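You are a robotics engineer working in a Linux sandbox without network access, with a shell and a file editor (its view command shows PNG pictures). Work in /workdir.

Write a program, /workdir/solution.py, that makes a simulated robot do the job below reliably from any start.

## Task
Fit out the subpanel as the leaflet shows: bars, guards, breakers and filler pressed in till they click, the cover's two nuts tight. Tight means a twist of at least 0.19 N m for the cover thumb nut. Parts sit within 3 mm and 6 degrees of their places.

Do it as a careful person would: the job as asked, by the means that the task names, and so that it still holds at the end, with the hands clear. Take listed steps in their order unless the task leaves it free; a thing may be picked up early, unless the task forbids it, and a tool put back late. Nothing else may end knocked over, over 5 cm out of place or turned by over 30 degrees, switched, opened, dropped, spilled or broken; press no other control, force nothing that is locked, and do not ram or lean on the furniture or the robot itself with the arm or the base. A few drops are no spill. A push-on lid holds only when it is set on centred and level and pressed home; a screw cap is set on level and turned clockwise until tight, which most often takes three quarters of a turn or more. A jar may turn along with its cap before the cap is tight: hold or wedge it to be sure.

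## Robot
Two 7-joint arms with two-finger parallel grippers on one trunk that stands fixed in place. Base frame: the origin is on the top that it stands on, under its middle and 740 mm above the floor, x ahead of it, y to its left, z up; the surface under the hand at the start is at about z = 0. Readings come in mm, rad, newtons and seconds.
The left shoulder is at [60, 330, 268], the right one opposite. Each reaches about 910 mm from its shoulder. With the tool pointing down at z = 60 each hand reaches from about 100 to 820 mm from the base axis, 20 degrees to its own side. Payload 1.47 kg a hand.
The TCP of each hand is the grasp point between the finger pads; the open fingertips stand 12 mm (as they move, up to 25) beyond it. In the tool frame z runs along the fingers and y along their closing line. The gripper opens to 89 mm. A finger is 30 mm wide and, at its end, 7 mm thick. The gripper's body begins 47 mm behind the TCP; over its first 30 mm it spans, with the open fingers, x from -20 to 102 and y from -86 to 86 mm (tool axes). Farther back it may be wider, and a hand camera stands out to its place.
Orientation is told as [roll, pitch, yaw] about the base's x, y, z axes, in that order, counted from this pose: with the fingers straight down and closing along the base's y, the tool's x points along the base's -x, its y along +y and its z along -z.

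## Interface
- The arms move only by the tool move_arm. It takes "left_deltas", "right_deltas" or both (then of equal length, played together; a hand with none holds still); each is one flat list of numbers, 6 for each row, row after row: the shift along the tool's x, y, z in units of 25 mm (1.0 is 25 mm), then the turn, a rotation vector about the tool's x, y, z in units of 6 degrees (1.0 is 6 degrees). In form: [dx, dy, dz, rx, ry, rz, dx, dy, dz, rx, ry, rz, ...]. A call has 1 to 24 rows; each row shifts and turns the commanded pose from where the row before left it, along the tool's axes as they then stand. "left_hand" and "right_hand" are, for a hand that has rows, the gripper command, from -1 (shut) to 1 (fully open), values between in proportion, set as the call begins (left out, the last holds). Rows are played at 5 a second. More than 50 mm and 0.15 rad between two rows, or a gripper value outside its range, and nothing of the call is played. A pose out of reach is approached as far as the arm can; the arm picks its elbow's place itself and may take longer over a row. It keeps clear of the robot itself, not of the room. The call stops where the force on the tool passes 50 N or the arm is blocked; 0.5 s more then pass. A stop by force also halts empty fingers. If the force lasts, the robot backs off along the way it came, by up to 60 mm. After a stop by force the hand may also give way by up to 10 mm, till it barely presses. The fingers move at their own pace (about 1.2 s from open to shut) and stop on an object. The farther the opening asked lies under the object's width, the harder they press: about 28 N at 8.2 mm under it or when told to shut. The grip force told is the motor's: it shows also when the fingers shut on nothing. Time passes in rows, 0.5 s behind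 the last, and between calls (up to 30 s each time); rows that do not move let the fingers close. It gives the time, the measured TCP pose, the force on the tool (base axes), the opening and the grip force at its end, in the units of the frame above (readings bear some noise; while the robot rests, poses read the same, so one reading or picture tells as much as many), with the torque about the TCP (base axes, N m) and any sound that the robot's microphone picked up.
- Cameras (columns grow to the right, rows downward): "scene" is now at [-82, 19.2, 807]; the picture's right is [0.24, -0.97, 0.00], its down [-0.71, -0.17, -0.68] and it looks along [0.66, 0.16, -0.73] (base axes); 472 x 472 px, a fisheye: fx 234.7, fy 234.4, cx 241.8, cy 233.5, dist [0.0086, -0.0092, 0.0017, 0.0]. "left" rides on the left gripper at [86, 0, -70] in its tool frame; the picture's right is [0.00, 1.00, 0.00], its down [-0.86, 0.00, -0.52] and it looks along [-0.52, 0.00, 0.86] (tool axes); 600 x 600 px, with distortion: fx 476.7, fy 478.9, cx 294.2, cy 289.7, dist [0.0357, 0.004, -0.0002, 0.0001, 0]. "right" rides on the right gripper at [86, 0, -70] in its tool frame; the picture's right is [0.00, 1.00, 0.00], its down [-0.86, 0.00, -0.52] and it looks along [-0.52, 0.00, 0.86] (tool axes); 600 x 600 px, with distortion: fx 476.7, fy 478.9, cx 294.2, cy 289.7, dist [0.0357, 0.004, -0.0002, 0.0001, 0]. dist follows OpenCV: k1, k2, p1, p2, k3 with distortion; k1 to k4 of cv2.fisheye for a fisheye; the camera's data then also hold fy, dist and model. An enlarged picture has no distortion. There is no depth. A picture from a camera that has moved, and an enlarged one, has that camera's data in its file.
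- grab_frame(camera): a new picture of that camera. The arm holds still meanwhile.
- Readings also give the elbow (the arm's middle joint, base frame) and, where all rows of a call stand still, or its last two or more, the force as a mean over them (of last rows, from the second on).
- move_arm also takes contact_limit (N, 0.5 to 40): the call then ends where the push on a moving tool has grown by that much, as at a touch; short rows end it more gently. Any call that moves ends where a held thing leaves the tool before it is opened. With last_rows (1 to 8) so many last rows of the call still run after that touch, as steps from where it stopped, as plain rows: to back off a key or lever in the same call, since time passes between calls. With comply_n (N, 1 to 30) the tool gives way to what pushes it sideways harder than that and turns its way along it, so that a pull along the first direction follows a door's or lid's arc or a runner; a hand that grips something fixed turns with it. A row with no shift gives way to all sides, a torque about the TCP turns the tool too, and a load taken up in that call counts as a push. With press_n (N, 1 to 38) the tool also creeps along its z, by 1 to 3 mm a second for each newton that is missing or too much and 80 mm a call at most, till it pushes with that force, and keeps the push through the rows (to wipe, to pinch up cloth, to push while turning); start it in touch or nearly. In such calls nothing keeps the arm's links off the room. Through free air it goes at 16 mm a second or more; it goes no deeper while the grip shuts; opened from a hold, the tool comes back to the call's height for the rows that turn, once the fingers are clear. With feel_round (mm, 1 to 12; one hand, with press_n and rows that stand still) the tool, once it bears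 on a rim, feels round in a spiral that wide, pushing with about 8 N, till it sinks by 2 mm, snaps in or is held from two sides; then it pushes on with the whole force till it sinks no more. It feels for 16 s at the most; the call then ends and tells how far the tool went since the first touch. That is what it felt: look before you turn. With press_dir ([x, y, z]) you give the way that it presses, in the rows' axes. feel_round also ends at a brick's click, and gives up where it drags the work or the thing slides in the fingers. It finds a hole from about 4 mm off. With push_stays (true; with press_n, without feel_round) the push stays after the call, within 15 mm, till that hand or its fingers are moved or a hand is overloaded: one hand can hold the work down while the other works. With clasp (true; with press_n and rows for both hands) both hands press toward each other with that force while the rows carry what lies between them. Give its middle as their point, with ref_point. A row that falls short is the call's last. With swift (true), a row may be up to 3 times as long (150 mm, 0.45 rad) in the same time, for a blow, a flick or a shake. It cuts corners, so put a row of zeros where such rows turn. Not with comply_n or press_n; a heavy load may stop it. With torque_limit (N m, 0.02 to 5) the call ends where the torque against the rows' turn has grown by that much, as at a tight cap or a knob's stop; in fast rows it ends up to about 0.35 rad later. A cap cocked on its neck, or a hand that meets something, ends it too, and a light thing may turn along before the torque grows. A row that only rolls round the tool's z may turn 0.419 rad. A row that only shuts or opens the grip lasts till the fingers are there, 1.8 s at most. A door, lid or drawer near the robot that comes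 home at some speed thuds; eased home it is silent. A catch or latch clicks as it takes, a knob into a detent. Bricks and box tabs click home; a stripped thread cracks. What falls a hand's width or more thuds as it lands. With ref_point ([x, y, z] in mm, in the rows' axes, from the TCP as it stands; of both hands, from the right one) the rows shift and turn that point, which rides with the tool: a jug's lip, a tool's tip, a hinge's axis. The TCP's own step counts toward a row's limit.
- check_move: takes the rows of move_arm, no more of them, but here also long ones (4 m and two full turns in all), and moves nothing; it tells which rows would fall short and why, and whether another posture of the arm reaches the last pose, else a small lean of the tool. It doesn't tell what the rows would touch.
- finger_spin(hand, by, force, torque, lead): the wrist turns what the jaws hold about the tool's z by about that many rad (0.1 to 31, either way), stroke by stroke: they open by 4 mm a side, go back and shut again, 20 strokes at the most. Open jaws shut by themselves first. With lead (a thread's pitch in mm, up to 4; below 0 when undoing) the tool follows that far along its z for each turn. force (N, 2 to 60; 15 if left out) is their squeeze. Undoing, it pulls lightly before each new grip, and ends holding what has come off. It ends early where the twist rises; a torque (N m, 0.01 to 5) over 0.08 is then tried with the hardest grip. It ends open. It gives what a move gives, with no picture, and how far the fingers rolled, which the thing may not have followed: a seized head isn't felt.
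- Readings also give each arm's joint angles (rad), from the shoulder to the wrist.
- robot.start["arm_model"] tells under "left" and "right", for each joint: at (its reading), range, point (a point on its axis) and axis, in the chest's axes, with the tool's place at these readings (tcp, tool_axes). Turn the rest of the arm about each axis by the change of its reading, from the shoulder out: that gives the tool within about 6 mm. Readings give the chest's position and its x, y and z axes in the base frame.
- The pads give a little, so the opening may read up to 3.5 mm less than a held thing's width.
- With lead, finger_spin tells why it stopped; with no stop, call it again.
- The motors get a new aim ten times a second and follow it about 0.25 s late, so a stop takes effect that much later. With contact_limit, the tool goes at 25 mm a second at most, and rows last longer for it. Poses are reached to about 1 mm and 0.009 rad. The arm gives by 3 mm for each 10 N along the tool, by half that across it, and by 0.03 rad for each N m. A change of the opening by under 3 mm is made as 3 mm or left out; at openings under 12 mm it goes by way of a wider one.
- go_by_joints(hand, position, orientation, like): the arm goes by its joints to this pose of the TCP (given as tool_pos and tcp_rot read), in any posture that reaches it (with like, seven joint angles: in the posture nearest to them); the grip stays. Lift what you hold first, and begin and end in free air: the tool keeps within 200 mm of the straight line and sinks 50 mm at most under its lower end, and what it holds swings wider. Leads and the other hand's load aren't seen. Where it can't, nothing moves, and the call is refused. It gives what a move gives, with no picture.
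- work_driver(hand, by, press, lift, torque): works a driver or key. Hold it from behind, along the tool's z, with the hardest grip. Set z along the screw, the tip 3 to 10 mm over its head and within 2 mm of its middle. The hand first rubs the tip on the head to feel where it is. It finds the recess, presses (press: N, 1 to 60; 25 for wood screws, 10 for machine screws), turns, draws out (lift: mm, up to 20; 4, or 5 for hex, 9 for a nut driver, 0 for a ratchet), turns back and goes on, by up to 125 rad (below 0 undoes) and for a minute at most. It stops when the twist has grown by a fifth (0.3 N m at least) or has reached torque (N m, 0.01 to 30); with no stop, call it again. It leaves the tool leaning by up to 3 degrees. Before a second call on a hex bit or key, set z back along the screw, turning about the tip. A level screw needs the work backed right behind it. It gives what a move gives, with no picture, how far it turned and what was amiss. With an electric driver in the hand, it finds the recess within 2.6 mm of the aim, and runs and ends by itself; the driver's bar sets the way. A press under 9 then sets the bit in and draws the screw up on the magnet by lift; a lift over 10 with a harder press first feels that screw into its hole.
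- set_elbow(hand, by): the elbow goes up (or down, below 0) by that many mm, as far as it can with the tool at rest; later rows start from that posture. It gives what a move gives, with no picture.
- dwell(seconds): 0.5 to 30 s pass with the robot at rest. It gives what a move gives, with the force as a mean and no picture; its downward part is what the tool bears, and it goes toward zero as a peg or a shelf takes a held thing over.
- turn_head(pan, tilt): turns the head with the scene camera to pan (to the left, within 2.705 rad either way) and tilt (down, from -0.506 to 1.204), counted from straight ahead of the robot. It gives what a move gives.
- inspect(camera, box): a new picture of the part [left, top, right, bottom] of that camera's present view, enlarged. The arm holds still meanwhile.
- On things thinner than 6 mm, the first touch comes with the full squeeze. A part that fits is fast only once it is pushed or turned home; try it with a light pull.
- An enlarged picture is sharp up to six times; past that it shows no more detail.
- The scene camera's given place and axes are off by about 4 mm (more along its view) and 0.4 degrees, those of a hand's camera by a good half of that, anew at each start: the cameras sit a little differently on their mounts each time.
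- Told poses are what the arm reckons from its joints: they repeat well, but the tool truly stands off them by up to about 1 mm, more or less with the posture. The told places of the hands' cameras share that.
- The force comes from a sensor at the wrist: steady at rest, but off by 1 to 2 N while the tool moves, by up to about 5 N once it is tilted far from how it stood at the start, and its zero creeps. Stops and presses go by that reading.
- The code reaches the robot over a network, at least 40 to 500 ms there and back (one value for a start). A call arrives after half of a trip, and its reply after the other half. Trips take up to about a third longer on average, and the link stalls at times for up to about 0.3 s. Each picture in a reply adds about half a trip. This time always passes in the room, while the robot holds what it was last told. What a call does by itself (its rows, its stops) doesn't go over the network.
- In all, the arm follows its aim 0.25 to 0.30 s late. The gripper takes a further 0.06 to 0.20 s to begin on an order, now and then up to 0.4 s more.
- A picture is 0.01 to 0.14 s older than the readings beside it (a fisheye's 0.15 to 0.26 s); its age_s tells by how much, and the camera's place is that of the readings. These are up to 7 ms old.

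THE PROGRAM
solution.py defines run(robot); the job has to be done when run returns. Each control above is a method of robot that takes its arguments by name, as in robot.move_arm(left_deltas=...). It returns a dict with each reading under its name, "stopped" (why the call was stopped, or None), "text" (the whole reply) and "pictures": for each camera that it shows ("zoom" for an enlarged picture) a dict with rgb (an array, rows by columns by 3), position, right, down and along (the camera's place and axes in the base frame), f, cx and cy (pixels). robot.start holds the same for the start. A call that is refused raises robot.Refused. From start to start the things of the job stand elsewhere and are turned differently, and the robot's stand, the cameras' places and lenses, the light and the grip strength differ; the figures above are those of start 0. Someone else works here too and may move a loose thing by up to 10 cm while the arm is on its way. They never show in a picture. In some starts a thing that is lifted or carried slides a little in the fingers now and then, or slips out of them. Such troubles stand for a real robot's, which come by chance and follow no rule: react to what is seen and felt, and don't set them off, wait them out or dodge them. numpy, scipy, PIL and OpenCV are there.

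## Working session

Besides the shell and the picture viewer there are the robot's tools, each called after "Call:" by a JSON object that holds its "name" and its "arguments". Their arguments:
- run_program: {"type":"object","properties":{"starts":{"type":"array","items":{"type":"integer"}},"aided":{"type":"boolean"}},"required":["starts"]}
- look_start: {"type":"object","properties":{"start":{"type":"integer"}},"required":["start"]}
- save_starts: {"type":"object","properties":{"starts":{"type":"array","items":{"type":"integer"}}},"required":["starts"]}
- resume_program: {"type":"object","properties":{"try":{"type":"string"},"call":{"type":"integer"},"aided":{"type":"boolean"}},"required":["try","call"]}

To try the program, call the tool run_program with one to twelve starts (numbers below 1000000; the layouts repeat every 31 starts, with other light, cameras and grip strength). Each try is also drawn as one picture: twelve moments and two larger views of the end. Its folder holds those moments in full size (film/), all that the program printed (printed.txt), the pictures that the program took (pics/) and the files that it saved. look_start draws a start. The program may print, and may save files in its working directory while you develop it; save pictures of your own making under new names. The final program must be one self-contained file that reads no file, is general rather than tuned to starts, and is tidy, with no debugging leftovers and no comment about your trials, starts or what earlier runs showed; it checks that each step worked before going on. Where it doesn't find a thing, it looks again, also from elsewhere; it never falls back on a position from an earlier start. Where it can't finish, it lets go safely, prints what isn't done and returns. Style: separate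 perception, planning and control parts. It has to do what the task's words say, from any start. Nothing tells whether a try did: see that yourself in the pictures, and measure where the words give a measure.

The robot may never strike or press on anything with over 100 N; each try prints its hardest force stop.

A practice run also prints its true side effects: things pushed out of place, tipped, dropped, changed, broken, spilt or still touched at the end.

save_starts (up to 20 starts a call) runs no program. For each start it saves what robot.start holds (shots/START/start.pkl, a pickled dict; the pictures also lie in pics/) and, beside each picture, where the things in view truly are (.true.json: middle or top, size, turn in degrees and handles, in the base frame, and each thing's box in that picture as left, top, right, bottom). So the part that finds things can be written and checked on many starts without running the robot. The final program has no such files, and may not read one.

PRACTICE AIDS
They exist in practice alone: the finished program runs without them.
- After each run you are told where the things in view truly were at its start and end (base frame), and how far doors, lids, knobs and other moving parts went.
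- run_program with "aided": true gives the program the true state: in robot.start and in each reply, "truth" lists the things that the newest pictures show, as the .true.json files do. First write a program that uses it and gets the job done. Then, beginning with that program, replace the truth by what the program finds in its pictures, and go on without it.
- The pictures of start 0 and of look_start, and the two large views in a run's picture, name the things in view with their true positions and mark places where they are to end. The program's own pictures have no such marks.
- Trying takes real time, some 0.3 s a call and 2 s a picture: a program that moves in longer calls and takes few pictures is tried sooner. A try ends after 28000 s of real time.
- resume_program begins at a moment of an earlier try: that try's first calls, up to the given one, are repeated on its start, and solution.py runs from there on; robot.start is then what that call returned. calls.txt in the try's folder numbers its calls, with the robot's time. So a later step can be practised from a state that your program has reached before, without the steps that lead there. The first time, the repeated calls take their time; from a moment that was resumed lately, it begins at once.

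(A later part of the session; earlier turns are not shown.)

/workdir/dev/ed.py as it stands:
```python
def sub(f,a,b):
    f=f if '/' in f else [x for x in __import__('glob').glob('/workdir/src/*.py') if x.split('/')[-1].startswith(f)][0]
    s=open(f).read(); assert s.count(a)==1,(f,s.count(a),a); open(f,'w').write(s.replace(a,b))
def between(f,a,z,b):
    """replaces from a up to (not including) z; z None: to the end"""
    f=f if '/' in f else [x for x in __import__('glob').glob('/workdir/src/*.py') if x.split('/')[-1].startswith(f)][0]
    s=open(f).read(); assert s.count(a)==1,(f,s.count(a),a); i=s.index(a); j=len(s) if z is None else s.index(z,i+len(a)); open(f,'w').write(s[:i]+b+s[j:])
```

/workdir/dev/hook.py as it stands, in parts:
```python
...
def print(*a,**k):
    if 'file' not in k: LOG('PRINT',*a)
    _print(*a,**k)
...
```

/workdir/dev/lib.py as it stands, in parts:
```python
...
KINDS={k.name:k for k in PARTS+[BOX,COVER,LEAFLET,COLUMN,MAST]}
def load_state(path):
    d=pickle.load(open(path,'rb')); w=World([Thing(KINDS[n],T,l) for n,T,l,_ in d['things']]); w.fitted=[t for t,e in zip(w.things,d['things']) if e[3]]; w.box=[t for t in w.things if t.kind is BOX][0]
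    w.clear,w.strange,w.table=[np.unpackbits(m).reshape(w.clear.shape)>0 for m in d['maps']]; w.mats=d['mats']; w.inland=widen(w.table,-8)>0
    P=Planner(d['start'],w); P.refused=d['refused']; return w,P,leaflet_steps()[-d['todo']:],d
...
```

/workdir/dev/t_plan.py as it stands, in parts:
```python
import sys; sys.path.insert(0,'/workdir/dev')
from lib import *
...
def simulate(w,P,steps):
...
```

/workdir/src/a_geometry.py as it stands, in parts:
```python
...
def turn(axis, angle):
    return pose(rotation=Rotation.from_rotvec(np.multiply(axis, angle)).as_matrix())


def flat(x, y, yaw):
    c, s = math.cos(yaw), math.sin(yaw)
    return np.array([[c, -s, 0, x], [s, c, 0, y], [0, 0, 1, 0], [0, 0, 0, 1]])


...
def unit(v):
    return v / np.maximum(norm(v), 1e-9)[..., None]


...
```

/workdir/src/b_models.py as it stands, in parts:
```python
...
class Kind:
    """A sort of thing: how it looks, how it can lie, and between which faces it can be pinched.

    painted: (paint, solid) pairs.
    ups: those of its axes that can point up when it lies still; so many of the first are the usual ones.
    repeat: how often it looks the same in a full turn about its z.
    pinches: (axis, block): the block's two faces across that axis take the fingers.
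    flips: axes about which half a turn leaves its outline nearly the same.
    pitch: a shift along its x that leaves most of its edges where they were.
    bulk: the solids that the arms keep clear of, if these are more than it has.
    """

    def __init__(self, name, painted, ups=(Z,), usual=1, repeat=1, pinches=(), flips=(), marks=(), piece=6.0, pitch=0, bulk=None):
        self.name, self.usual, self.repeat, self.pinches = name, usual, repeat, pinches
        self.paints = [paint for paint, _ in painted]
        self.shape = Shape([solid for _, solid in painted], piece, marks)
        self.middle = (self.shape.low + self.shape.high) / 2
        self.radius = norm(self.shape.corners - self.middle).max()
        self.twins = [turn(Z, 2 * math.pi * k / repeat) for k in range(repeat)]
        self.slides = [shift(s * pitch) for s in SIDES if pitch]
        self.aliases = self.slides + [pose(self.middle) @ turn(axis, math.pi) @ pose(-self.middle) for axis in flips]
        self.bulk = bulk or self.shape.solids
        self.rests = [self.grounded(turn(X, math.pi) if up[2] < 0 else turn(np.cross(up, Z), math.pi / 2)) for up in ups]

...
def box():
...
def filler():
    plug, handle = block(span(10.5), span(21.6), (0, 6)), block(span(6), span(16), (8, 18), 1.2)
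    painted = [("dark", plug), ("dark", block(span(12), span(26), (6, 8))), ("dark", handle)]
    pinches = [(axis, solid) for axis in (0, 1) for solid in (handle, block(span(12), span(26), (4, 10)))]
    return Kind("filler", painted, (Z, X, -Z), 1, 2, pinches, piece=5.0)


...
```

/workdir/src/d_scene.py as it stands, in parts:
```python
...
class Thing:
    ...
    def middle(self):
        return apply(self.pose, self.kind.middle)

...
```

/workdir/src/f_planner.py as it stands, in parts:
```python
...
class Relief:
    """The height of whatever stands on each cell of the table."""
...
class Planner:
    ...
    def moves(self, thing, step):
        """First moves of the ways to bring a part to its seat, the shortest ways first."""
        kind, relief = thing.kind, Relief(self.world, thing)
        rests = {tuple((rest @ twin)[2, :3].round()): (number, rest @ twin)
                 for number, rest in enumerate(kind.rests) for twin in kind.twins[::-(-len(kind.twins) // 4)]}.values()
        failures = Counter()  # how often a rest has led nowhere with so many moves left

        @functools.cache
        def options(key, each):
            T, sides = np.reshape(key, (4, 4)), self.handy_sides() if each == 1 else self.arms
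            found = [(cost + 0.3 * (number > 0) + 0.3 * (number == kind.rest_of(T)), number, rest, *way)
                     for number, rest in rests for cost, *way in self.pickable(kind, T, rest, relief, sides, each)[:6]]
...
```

View /tmp/m.png

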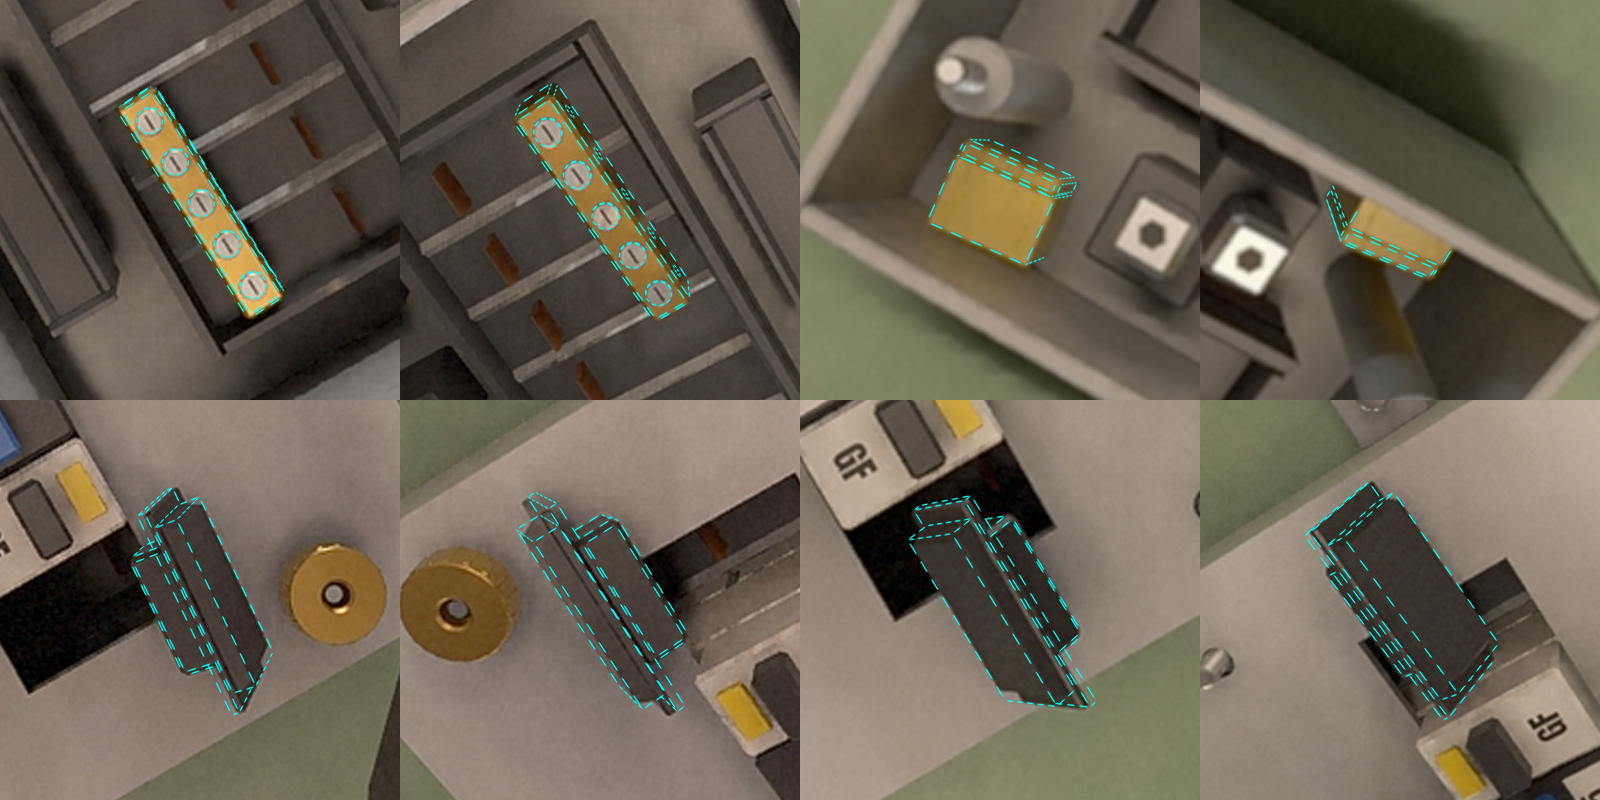

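```bash
cd /workdir; export OMP_NUM_THREADS=1 OPENBLAS_NUM_THREADS=1; python3 - <<'E'
import sys; sys.path.insert(0,'/workdir/dev')
from ed import *
sub('b_','''turn(X, math.pi) if up[2] < 0 else turn(np.cross(up, Z), math.pi / 2)) for up in ups]''','''turn(unit(np.cross(up, Z)) if up[:2].any() else X, math.acos(up[2]))) for up in unit(np.array(ups))]''')
sub('b_','ups: those of its axes that can point up','ups: the directions in it that can point up')
sub('b_','''Kind("filler", painted, (Z, X, -Z), 1, 2''','''Kind("filler", painted, (Z, (0.88, 0, -0.47), (0.97, 0, 0.24), -Z), 1, 2''')
sub('f_','''rests = {tuple((rest @ twin)[2, :3].round()):''','''rests = {tuple((rest @ twin)[2, :3].round(2)):''')
E
cat > dev/t_rests.py <<'E'
import sys; sys.path.insert(0,'/workdir/dev')
from t_plan import *
for name in sys.argv[1:]:
  kind=KINDS[name]
  for n,rest in enumerate(kind.rests):
    out=[]
    for yaw in (0.3,2.0):
        w,P,steps,_=load_state('states/L9.pkl'); w.things[:]=[t for t in w.things if not t.loose]; w.clear|=w.inland&(Relief(w).height==0)
        w.things.append(Thing(kind,flat(330,w.box.middle[1]+290,yaw)@rest)); step=[s for s in steps if s.kind is kind][:1]
        out.append(' '.join(simulate(w,P,step)))
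    print(name,n,out,flush=True)
E
python3 dev/t_rests.py filler nut guard > /tmp/r1.txt & timeout 550 python3 dev/t_rests.py "ground bar" "neutral bar" "main breaker" "blue breaker"; wait; cat /tmp/r1.txt
```

```text
ground bar 0 ['ground[F^] moves 1', 'ground[F^] moves 1']
ground bar 1 ['ground[2:-7>83/w16 ^0:-45>45/w13 F^]19s moves 3', 'ground[2:-7>83/w16 ^0:-45>45/w13 F^]20s moves 3']
ground bar 2 ['ground[^0:-45>45/w13 F^] moves 2', 'ground[0:52>-38/w13 F^] moves 2']
ground bar 3 ['ground[2:-22>68/w13 0:-30>60/w13 F^]20s moves 3', 'ground[2:-22>68/w13 0:-30>60/w13 F^]22s moves 3']
neutral bar 0 ['moves 1', 'moves 1']
neutral bar 1 ['neutral[2:-7>83/w16 2:52>52/w16 F]27s moves 3', 'neutral[2:-7>83/w16 2:52>52/w16 F]25s moves 3']
neutral bar 2 ['neutral[^2:52>52/w13 F] moves 2', 'moves 2']
neutral bar 3 ['moves 2', 'moves 2']
main breaker 0 ['moves 1', 'moves 1']
main breaker 1 ['main[^0:-38>52/w72 F] moves 2', 'moves 2']
main breaker 2 ['moves 2', 'moves 2']
main breaker 3 ['moves 2', 'moves 2']
main breaker 4 ['moves 2', 'main[^0:45>-45/w50 F] moves 2']
blue breaker 0 ['moves 1', 'moves 1']
blue breaker 1 ['blue[^0:-38>52/w72 F] moves 2', 'moves 2']
blue breaker 2 ['moves 2', 'moves 2']
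blue breaker 3 ['moves 2', 'moves 2']
blue breaker 4 ['moves 2', 'blue[^0:45>-45/w24 F] moves 2']
filler 0 ['moves 1', 'moves 1']
filler 1 ['filler[FAIL(330,650 r1)]33s moves 0', 'filler[FAIL(330,650 r1)]35s moves 0']
filler 2 ['filler[FAIL(330,650 r2)]24s moves 0', 'filler[FAIL(330,650 r2)]32s moves 0']
filler 3 ['filler[FAIL(330,650 r3)]37s moves 0', 'filler[FAIL(330,650 r3)]32s moves 0']
nut 0 ['moves 1', 'moves 1']
nut 1 ['nut[FAIL(330,650 r1)]13s moves 0', 'nut[FAIL(330,650 r1)]13s moves 0']
nut 2 ['nut[FAIL(330,650 r2)]11s moves 0', 'nut[FAIL(330,650 r2)]9s moves 0']
guard 0 ['moves 1', 'moves 1']
guard 1 ['moves 2', 'moves 2']
guard 2 ['guard[1:-22>68/w22 0:68>-22/w22 F]14s moves 3', 'guard[1:67>-23/w22 0:68>-22/w22 F]14s moves 3']
```

```bash
cd /workdir; ls; wc -l src/*; ls dev; cat dev/hook.py; cat dev/build.py
```

```text
data
dev
mockout
pics
runs
shots
solution.py
src
src_bak1
src_bak2
src_bak3
src_bak4
src_bak5
src_bak6
start0
states
   178 src/a_geometry.py
   220 src/b_models.py
   184 src/c_matching.py
   435 src/d_scene.py
   159 src/d_tumbled.py
    77 src/e_kinematics.py
   471 src/f_planner.py
   211 src/g_control.py
   205 src/h_scout.py
   207 src/i_handling.py
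    98 src/j_job.py
  2445 total
base.py
build.py
carry.py
data.py
dev_list.py
dev_list2.py
dimfit.py
drops.py
ed.py
exp1.py
exp10.py
exp11.py
exp12.py
exp12_full.py
exp2.py
exp3.py
exp4.py
exp5.py
exp6.py
exp7.py
exp8.py
exp9.py
hook.py
ids.py
kin.py
lg.sh
lib.py
mock.py
mockall.sh
mont.py
pic.py
sweep.py
t_detect.py
t_hand.py
t_leaf.py
t_pick.py
t_plan.py
t_rests.py
t_rum.py
t_why.py
tri.py
x_ctl.py
xbuild.sh

# ---------------- development hooks (never in the final file)
import pickle,time,base64,zlib,os
np.set_printoptions(precision=2,suppress=True,linewidth=200)
_log=open('log.txt','w'); _G=dict(n=0,clock=0,truth={},t0=time.time(),job=None)
def LOG(*a): print(f"[{_G['n']} {_G['clock']:.0f}s {time.time()-_G['t0']:.0f}]",*a,file=_log,flush=True)
def SAY(*a): LOG(*a); _print(*a)
_print=print
def print(*a,**k):
    if 'file' not in k: LOG('PRINT',*a)
    _print(*a,**k)
def six(T): return np.append(T[:3,3],rotvec(T)/DEG)
class Spy:
    def __init__(s,r): s._r=r; s.start=r.start; s.Refused=r.Refused
    def __getattr__(s,name):
        f=getattr(s._r,name)
        def g(**k):
            _G['n']+=1
            if time.time()-_G['t0']>LIMIT: raise TimeUp()
            t0=time.time()
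            try: rep=f(**k)
            except s._r.Refused as e: LOG('  REFUSED',name,str(e)[:150],{a:np.array(v) for a,v in k.items() if a in('position','like')},[a.joints for a in _G['job'].body.arms.values() if a.side==k.get('hand')]); raise
            e=_G.setdefault('T',{}).setdefault(name,[0,0]); e[0]+=1; e[1]+=time.time()-t0
            _G['clock']=rep.get('clock',_G['clock'])
            t=rep.get('truth')
            if t:
                _G['truth']=t['things'] if isinstance(t,dict) else t
                _G.setdefault('all',{}).update({(o['name'],tuple(o['centre'])):o for o in _G['truth']})
            side=k.get('hand') or ('left' if 'left_deltas' in k else 'right')
            if name=='check_move':
                if 'every row' not in rep['text'] and 'another posture' not in rep['text']: LOG('  check',rep['text'][:200].replace('\n',' '))
            elif name!='inspect':
                extra={a:v for a,v in rep.items() if not a.startswith(('left_','right_','chest','head','stop')) and 'joints allow' not in a and a not in('text','pictures','truth','clock','arm_model') and v is not None}
                opts={a:v for a,v in k.items() if not a.endswith('deltas') and a not in('hand','position','orientation','like','press_dir')}
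                if opts or extra or rep['stopped'] or norm(np.array(rep[side+'_ft_force']))>6:
                    LOG('  ',name,side[0],{a:round(v,2) if isinstance(v,float) else v for a,v in opts.items()},'p',np.array(rep[side+'_tool_pos']),'F',np.array(rep[side+'_ft_force']),'M',np.array(rep[side+'_torque']),'w',rep[side+'_width'],extra or '',(rep['stopped'] or '')[:90])
            return rep
        return g
def draw_match(tag,match):
    views=list({id(t[0]):t[0] for t in match.terms}.values())
    for j,v in enumerate(views):
        im=cv2.resize((255*(v.rgb/255.)**0.65).astype('uint8'),None,fx=1.5,fy=1.5,interpolation=cv2.INTER_CUBIC)
        for (view,sh,place),e,fit in zip(match.terms,match.edges,getattr(match,'fits',[])):
            if view is not v: continue
            T=place(match.x); i=e.index
            a=(v.pixels(apply(T,sh.middle[i]-0.4*sh.half[i]))+.5)*1.5-.5; b=(v.pixels(apply(T,sh.middle[i]+0.4*sh.half[i]))+.5)*1.5-.5
            for p,q,f in zip(a,b,fit): cv2.line(im,tuple((p*16).astype(int)),tuple((q*16).astype(int)),(0,255,255) if f>0.4 else (255,60,200),1,cv2.LINE_AA,4)
        cv2.imwrite(f"o{_G['n']:04d}_{tag}{j or ''}.jpg",im[...,::-1],[1,80])
def keep(tag,view,**k):
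    pickle.dump(dict(png=cv2.imencode('.png',view.rgb)[1],f=view.f,centre=view.centre,told=view.told,pose=view.pose,camera=view.camera,
        things=[(t.kind.name,t.pose,t.loose) for t in _G['job'].world.things],width=_G['job'].body.arms[view.camera].width,truth=_G['truth'],**k),open(f"k{_G['n']:04d}_{tag}.pkl",'wb'))
def wrapf(name,after,owner=None):
    f=getattr(owner,name) if owner else globals()[name]
    def g(*a,**k):
        r=f(*a,**k); after(r,*a,**k); return r
    if owner: setattr(owner,name,g)
    else: globals()[name]=g
def _hand(r,view,kind,held,reach):
    LOG(' in hand',kind.name,six(shift(z=-15)@r[0]@inverse(held)@shift(z=15)),'sup %.2f seen %.0f'%(r[1].support,r[1].seen),r[1].doubt[:3]); draw_match('hand',r[1]); keep('hand',view,kind=kind.name,held=held)
wrapf('fit_in_hand',_hand)
def _box(r,view,things,about): LOG(' box fit',r[1].x*[1,1,1,1e3,1e3,1e3],'sup %.2f seen %.0f'%(r[1].support,r[1].seen)); draw_match('box',r[1])
wrapf('fit_box',_box)
def _cal(r,views,things): LOG(' calib',r[2].x*[1,1,1e3,1,1,1,1e3,1e3,1e3],'sup %.2f'%r[2].support,len(views),r[2].doubt[:6]); draw_match('cal',r[2])
wrapf('calibrate',_cal)
def _near(r,view,things,about,spread,reach):
    if things[0].kind is not BOX:
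        kind=things[0].kind; LOG(' pregrasp',kind.name,r[1].x*[1,1,1,1/DEG,1/DEG,1/DEG],'sup %.2f seen %.0f'%(r[1].support,r[1].seen)); 
        if _G.get('pre')!=_G['n']: _G['pre']=_G['n']; draw_match('pre',r[1]); keep('pre',view,kind=kind.name,T=things[0].pose)
wrapf('fit_near',_near)
def _id(r,finder,at,kinds,*a,**k):
    LOG(' identify',r and '%.2f %s rest %d'%(r[0],r[1].kind.name,r[1].kind.rest_of(r[1].pose)),finder.view.ground(at,10)[:2]); keep('id',finder.view,at=at,mat=finder.mat,found=r and (r[0],r[1].kind.name,r[1].pose))
wrapf('identify',_id,Finder)
def _rv(r,s,point): LOG(' reviewed',point,[(t.kind.name,t.kind.rest_of(t.pose),t.middle) for t in s.world.things if t.loose and norm(t.middle-point)<200],[(o['name'],o['centre'],o['tilt']) for o in _G['truth'] if norm(np.array(o['centre'])-point)<200])
wrapf('review',_rv,Scout)
def _loc(r,s,arm,thing,seat): LOG(' located',thing.kind.name,'%.1f'%r)
wrapf('locate',_loc,Scout)
def _cf(r,s,arm,thing):
    if r is None: LOG(' REPLAN',thing.kind.name)
wrapf('confirm',_cf,Scout)
def _lean(T): return math.degrees(math.atan2(T[2,0],-T[2,2]))
_pick=Handler.pick
def pick(s):
    thing,m=s.thing,s.move
    LOG('MOVE',thing.kind.name,m.side,'from',thing.middle,'r%d'%thing.kind.rest_of(thing.pose),'final' if m.final else 'rest %d'%thing.kind.rest_of(m.goal),'lean %.0f>%.0f w %.0f/%.0f'%(_lean(thing.pose@m.grip.tool),_lean(m.goal@m.grip.tool),m.grip.width,m.opening),'to',m.goal[:3,3]); return _pick(s)
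Handler.pick=pick
_touch=Arm.touch
def touch(s,goal,step,force):
    r=_touch(s,goal,step,force); LOG(' TOUCH',r,(s.tool-goal)[:3,3],s.clicked); return r
Arm.touch=touch
wrapf('shortfall',lambda r,s:r and LOG(' SHORT',r),Handler)
_arr=Arm._check_arrival
def arr(s,goal,*a):
    e=s.tool[:3,3]-goal[:3,3]; _G.setdefault('E',[]).append((_G['n'],*e,*rotvec(pose(rotation=s.tool[:3,:3]@goal[:3,:3].T))/DEG))
    if norm(e)>2: LOG('  MISS',e,'F',s.force,s.text[:300].replace('\n',' | ') if norm(e)>6 else '')
    return _arr(s,goal,*a)
Arm._check_arrival=arr
KINDS={k.name:k for k in PARTS+[BOX,COVER,LEAFLET,COLUMN,MAST]}
def state(job,robot):
    w=job.world
    return dict(things=[(t.kind.name,t.pose,t.loose,t in w.fitted) for t in w.things],maps=[np.packbits(m) for m in(w.clear,w.strange,w.table)],mats=w.mats,todo=len(job.todo),refused=job.planner.refused,
        arms={k:(a.mount,a.calibrated,a.aim) for k,a in job.body.arms.items()},start={k:v for k,v in robot.start.items() if k in('arm_model','chest position')},n=_G['n'])
def restore(job,d):
    w=job.world; w.things[:]=[Thing(KINDS[n],T,l) for n,T,l,_ in d['things']]; w.fitted=[t for t,e in zip(w.things,d['things']) if e[3]]; w.box=[t for t in w.things if t.kind is BOX][0]
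    w.clear,w.strange,w.table=[np.unpackbits(m).reshape(w.clear.shape)>0 for m in d['maps']]; w.inland=widen(w.table,-8)>0; w.mats=d['mats']; job.todo=job.todo[len(job.todo)-d['todo']:]; job.planner.refused=d['refused']
    if hasattr(job,'body'):
        for k,a in job.body.arms.items(): a.mount,a.calibrated,aim=d['arms'][k]; a.aim=aim if norm(aim[:3,3]-a.tool[:3,3])<3 else a.tool
_adv=Job.advance
def advance(s,step,*a):
    LOG('STEP',step.name); pickle.dump(state(s,_G['robot']),open(f"s{_G['n']:04d}.pkl",'wb')); return _adv(s,step,*a)
Job.advance=advance
RESUME=None
import traceback
class TimeUp(BaseException): pass
def work(s):
    _G['failed']=[]
    while s.todo and len(_G['failed'])<2:
        try: s.do(s.todo[0])
        except Exception as e:
            print('FAILED',s.todo[0].name,repr(e)[:200]); LOG(traceback.format_exc()); _G['failed'].append(s.todo[0].name)
            if s.body.load: return
        s.todo.pop(0)
Job.work=work
LIMIT=6200
def run(robot):
    d=RESUME and pickle.loads(zlib.decompress(base64.b64decode(RESUME)))
    robot=_G['robot']=Spy(robot)
    if d: robot.start={**robot.start,**d['start']}; _G['n']=d['n']
    job=_G['job']=Job(robot)
    try:
        if d: restore(job,d)
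        else: job.prepare(); LOG('FOUND',Counter(t.kind.name for t in job.world.things if t.loose))
        job.work()
    except Setback as e: print('Stopped:',e)
    except TimeUp: print('TIME UP')
    finally:
        if job.world.box: pickle.dump(state(job,robot),open('end.pkl','wb'))
        global LIMIT; LIMIT+=200
        try: job.leave()
        except TimeUp: pass
        np.save('E.npy',np.array(_G.get('E',[]))); LOG('END',{k:(v[0],round(v[1]/v[0],1)) for k,v in _G.get('T',{}).items()},'cpu %.0f'%time.process_time()); _print('left',len(job.todo),'failed',_G.get('failed'),'calls',_G['n'],'clock',_G['clock'],'real %.0f'%(time.time()-_G['t0']))
"""build.py [final | dev [state.pkl] [extra.py]]"""
import sys,glob,zlib,base64,ast
s=''.join(open(f).read() for f in sorted(glob.glob('/workdir/src/*.py')))
if sys.argv[1]!='final':
    s+=open('/workdir/dev/hook.py').read()
    for a in sys.argv[2:]:
        s+='\nRESUME=%r\n'%base64.b64encode(zlib.compress(open(a,'rb').read())).decode() if a.endswith('.pkl') else open(a).read()
ast.parse(s); open('/workdir/solution.py','w').write(s)
```

```bash
cd /workdir; cat src/j_job.py; cat src/i_handling.py
```

```text
# =============================================================================
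# The job: fetch each part, turn it upright where need be, and fit it
# =============================================================================


class Job:
    def __init__(self, robot):
        feet = [Thing(COLUMN, shift(*model["point"][0][:2]), False) for model in map(robot.start["arm_model"].get, ("left", "right"))]
        self.world = World(feet + [Thing(MAST, shift(), False)])
        self.planner = Planner(robot.start, self.world)
        self.body = Body(robot, self.planner)
        self.scout = Scout(self.body)
        self.todo = leaflet_steps()

    def prepare(self):
        self.scout.survey()
        self.scout.calibrate(self.planner.handy_sides()[0])
        wanted = Counter(step.kind for step in self.todo)
        self.scout.explore(lambda: all(len(self.world.of_kind(kind)) >= count for kind, count in wanted.items()))

    def work(self):
        while self.todo:
            self.do(self.todo[0])
            self.todo.pop(0)

    def leave(self):
        for arm in self.body.arms.values():
            try:
                self.body.park(arm)
            except Setback as setback:
                print(f"The {arm.side} arm stays where it is: {setback}")
        for step in self.todo:
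            print(f"Not done: {step.name}")

    def do(self, step):
        """Works at one step till its part is fast."""
        doubt, setbacks, fitted = None, 0, len(self.world.fitted)
        self.planner.refused.clear()
        for _ in range(30):
            try:
                spot, doubt = doubt, None
                if spot is not None:
                    self.scout.review(spot)
                if setbacks == 4:  # the right part may yet lie elsewhere
                    self.scout.explore(lambda: False)
                self.advance(step)
            except Setback as setback:
                print(f"{step.name}: {setback}")
                doubt, setbacks = setback.where, setbacks + (5 if isinstance(setback, Lost) else 1)
            if len(self.world.fitted) > fitted:
                return
            if setbacks > 9:
                break
        raise Setback(f"giving up on the {step.name}")

    def advance(self, step):
        """Makes one move with the step's part."""
        self.scout.search(step.kind)
        thing, move = self.choose(step)
        self.scout.calibrate(move.side)
        handler = Handler(self.scout, thing, move)
        try:
            if handler.pick():
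                handler.fit(step) if move.final else handler.set_down(move.goal)
        except Setback as setback:
            thing.troubles += 1
            if isinstance(setback, Obstacle):
                self.planner.refused.append((move.side, (move.goal if self.body.load else thing.pose) @ move.grip.tool))
            where = handler.arm.tool[:3, 3]
            if self.body.load and not handler.put_back():
                raise Setback("the part slipped out of the fingers", where) from setback
            raise

    def choose(self, step):
        """The best planned move whose poses the robot can take, and the part that it moves."""
        def bother(thing):
            return thing.troubles // 2, thing.on_mat, step.kind.rest_of(thing.pose) > 0, norm(thing.middle - self.world.box.middle)
        things = sorted(self.world.of_kind(step.kind), key=bother)
        for thing, move in self.planner.choices(things, step):
            arm = self.body.use(move.side)
            beyond = [T @ move.grip.tool for T in (thing.pose, move.goal) if not arm.can_take(T @ move.grip.tool)]
            if not beyond:
                return thing, move
            self.planner.refused += [(move.side, tool) for tool in beyond]
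        self.planner.refused.clear()
        raise Setback("there is no way to take the part", things[0].middle)


def run(robot):
    job = Job(robot)
    try:
        job.prepare()
        job.work()
    except Setback as setback:
        print(f"Stopped: {setback}")
    finally:
        job.leave()

# =============================================================================
# Handling: taking a part, setting it down, and fitting it
# =============================================================================


FORCES = (12, 22, 31, 39, 46)  # the steps by which a push grows till a part clicks
TIGHT = 0.26  # the twist for a nut, in N m: well over the 0.19 asked


class Handler:
    """Carries out one planned move of one thing."""

    def __init__(self, scout, thing, move):
        self.scout, self.body, self.world = scout, scout.body, scout.world
        self.thing, self.kind, self.move = thing, thing.kind, move
        self.arm = self.body.use(move.side)

    def pick(self):
        """Takes the thing; or leaves it and says no, if it lies otherwise than the plan supposed."""
        arm, thing, grip, opening = self.arm, self.thing, self.move.grip, self.move.opening
        tips = apply(thing.pose @ grip.tool, gripper_points(opening)[0])
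        height = thing.corners[:, 2].max() + 10 - tips[:, 2].min()
        self.body.travel(arm, backed_off(thing.pose @ grip.tool, height) if not thing.on_mat else thing.pose @ grip.tool, opening)
        arm.sink(backed_off(thing.pose @ grip.tool, height))
        seen = self.scout.confirm(arm, thing)
        if seen is None:
            return False
        above = backed_off(seen @ grip.tool, height)
        arm.line(above)
        arm.sink(seen @ grip.tool)
        arm.grip(max(0, grip.width - 12))
        if not self.holds():
            arm.grip(opening)
            arm.line(above)
            self.body.planner.refused.append((arm.side, seen @ grip.tool))
            raise Setback("the fingers didn't shut on the part", thing.middle)
        self.world.things.remove(thing)
        self.body.load = Thing(self.kind, inverse(grip.tool))
        return True

    def holds(self):
        return -4.5 < self.arm.width - self.move.grip.width < 2.5

    def hover(self, goal):
        """Brings the load just over all that is near its goal, and sees how it sits in the fingers.

        Gives the picture, the height, and how far the load has slid: infinite if it can't be made out.
        """
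        arm, load = self.arm, self.body.load
        tool = goal @ inverse(load.pose)
        height = max(12, 6 - Relief(self.world).over(apply(tool, swept(load)), 6).min())
        if norm(arm.aim[:2, 3] - tool[:2, 3]) > 15 or norm(rotvec(inverse(arm.aim) @ tool)) > 0.4:
            self.body.travel(arm, tool)
        arm.sink(raised(tool, height))
        if not self.holds():
            raise Setback("the part has left the fingers", arm.tool[:3, 3])
        view = self.scout.view(arm)
        for reach in (6, 15):
            held, match = fit_in_hand(view, self.kind, load.pose, reach)
            if match.support > 0.4:
                slide, load.pose = self.kind.gap(held, load.pose), held
                return view, height, slide
        return view, height, math.inf

    def let_go(self, opening, T):
        self.thing, self.body.load = Thing(self.kind, T), None
        self.world.things.append(self.thing)
        self.arm.grip(opening)

    def set_down(self, goal):
        arm = self.arm
        seen = self.hover(goal)[2] < math.inf
        tool = goal @ inverse(self.body.load.pose)
        if seen:
            arm.sink(raised(tool, 6))
        arm.touch(raised(tool, -3), 1.5, 3)
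        self.let_go(self.move.opening, goal)
        arm.rise(15, step=5)

    def put_back(self):
        """After a setback: gets the hand empty, with its load on the mat. Tells whether it was still held."""
        arm, planner, grip = self.arm, self.body.planner, self.move.grip
        goal = self.thing.pose if self.thing.on_mat else None
        for _ in range(5):
            arm.grip(max(0, grip.width - 12))
            if not self.holds():
                self.body.load = None
                return False
            if goal is not None:
                with contextlib.suppress(Setback):
                    self.set_down(goal)
                if not self.body.load:
                    return True
                planner.refused.append((arm.side, goal @ grip.tool))
            rest = self.kind.grounded(self.move.goal)
            goal = next(planner.places(arm.side, self.kind, rest, grip, self.move.opening, arm.tool[:3, 3], Relief(self.world)), None)
        with contextlib.suppress(Setback):
            arm.touch(raised(arm.aim, -arm.aim[2, 3]), 5, 4)
        self.let_go(self.move.opening, arm.tool @ self.body.load.pose)
        return True

    def fit(self, step):
        """Sets the load on its seat and makes it fast there."""
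        arm, kind = self.arm, self.kind
        aside = pose(1.5 * step.aside * self.world.box.pose[:3, 0])
        for miss in ((0, 0), (0, 0), (1.2, 0), (-1.2, 0), (0, 1.2), (0, -1.2)):
            seat, height = self.line_up()
            tool, short = shift(*miss) @ seat @ inverse(self.body.load.pose), self.shortfall()
            arm.settle(aside @ raised(tool, height))
            arm.clicked = False
            arm.touch(raised(tool, short or -3), 3, 10 if kind in BREAKERS + [FILLER, GUARD] else 4)
            if arm.tool[2, 3] - tool[2, 3] < short + (10 if kind is NUT else 4.5):
                self.make_fast(seat, short)
            if not self.body.load:
                break
            arm.rise(tool[2, 3] + height - arm.aim[2, 3], step=8)
        self.check_home()

    def finish(self):
        """Makes fast a part that already sits on its seat."""
        arm, world, goal = self.arm, self.world, self.move.goal
        if self.kind is COVER:
            return self.note(True)
        self.body.travel(arm, raised(goal @ self.move.grip.tool, 40), self.move.opening)
        arm.sink(raised(goal @ self.move.grip.tool, 40))
        seat = fit_box(self.scout.view(arm), [world.box] + world.fitted, goal[:3, 3])[0] @ goal
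        if self.kind is NUT:
            arm.sink(raised(seat @ self.move.grip.tool, 6))
            self.screw_down(seat)
        else:
            self.press_on_top(seat)
        self.check_home()

    def check_home(self):
        if self.thing.loose:
            raise Setback("the part doesn't go home", self.move.goal[:3, 3])

    def line_up(self):
        """Brings the load over its seat. Gives the seat's pose as this arm sees it, and the height."""
        world, goal = self.world, self.move.goal
        view, height, slide = self.hover(goal)
        if slide > 6:
            view, height, slide = self.hover(goal)
        if slide == math.inf:
            raise Setback("the part can't be made out between the fingers")
        return fit_box(view, [world.box] + world.fitted, goal[:3, 3])[0] @ goal, height

    def shortfall(self):
        """How far over its seat a breaker has to be let go, where the fingers have no room beside its neighbours."""
        points = apply(self.move.goal @ inverse(self.body.load.pose), gripper_points(self.move.grip.width)[0])
        points = points + np.arange(4, 40)[:, None, None] * Z
        clash = [thing.kind.shape.holds(apply(inverse(thing.pose), points), 0.5).any(1) for thing in self.world.fitted if thing.kind in BREAKERS]
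        return 6 + np.nonzero(clash)[1].max() if self.kind in BREAKERS and np.any(clash) else 0

    def make_fast(self, seat, short):
        """Presses or screws the load home. A part that doesn't click is kept in the fingers where they can press it."""
        arm, kind = self.arm, self.kind
        if kind is NUT:
            self.let_go(self.move.grip.width + 8, self.move.goal)
            self.screw_down(seat)
        elif kind is COVER:
            self.release()
            self.note(self.scout.off_seat(arm, kind, seat) < 6)
        elif short or kind in BARS or kind is GUARD:  # bars and guards would slide in the fingers under the whole push
            if not short:
                arm.press(FORCES[:1])
            self.release(short)
            if self.thing.loose:
                self.press_on_top(seat)
        else:
            arm.press(FORCES)
            if arm.clicked:
                self.release()

    def note(self, home):
        if home and self.thing.loose:
            self.thing.loose, self.thing.pose = False, self.move.goal
            self.world.fitted.append(self.thing)

    def release(self, short=0):
        self.let_go(self.move.grip.width + 6, self.move.goal)
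        self.note(self.arm.clicked)
        self.arm.rise(22 + short, step=8)

    def press_on_top(self, seat):
        arm, corners = self.arm, self.kind.shape.corners
        spot = corners[corners[:, 2] > self.kind.shape.high[2] - 0.1].mean(0)
        top = hanging(apply(seat, spot + fingertip(0) * Z), heading(arm.aim[:, 0]))
        arm.grip(0)
        arm.line(raised(top, max(6, arm.aim[2, 3] - top[2, 3])))
        arm.touch(raised(top, -3), 2, 4)
        arm.press(FORCES)
        self.note(arm.clicked)
        arm.rise(15, step=8)

    def screw_down(self, seat):
        arm = self.arm
        arm.settle(hanging(apply(seat, (0, 0, 9.5 + fingertip(self.move.grip.width))), heading(arm.aim[:, 0])))
        rolled = 0.0
        for _ in range(6):
            rolled += arm.spin(31, force=15, torque=TIGHT, lead=1.0)
            if arm.stopped:
                break
        tight = "torque asked for" in arm.stopped
        arm.rise(22, step=8)
        self.note(tight and self.scout.off_seat(arm, NUT, seat) < (5 if rolled > 25 else 2.5))
```

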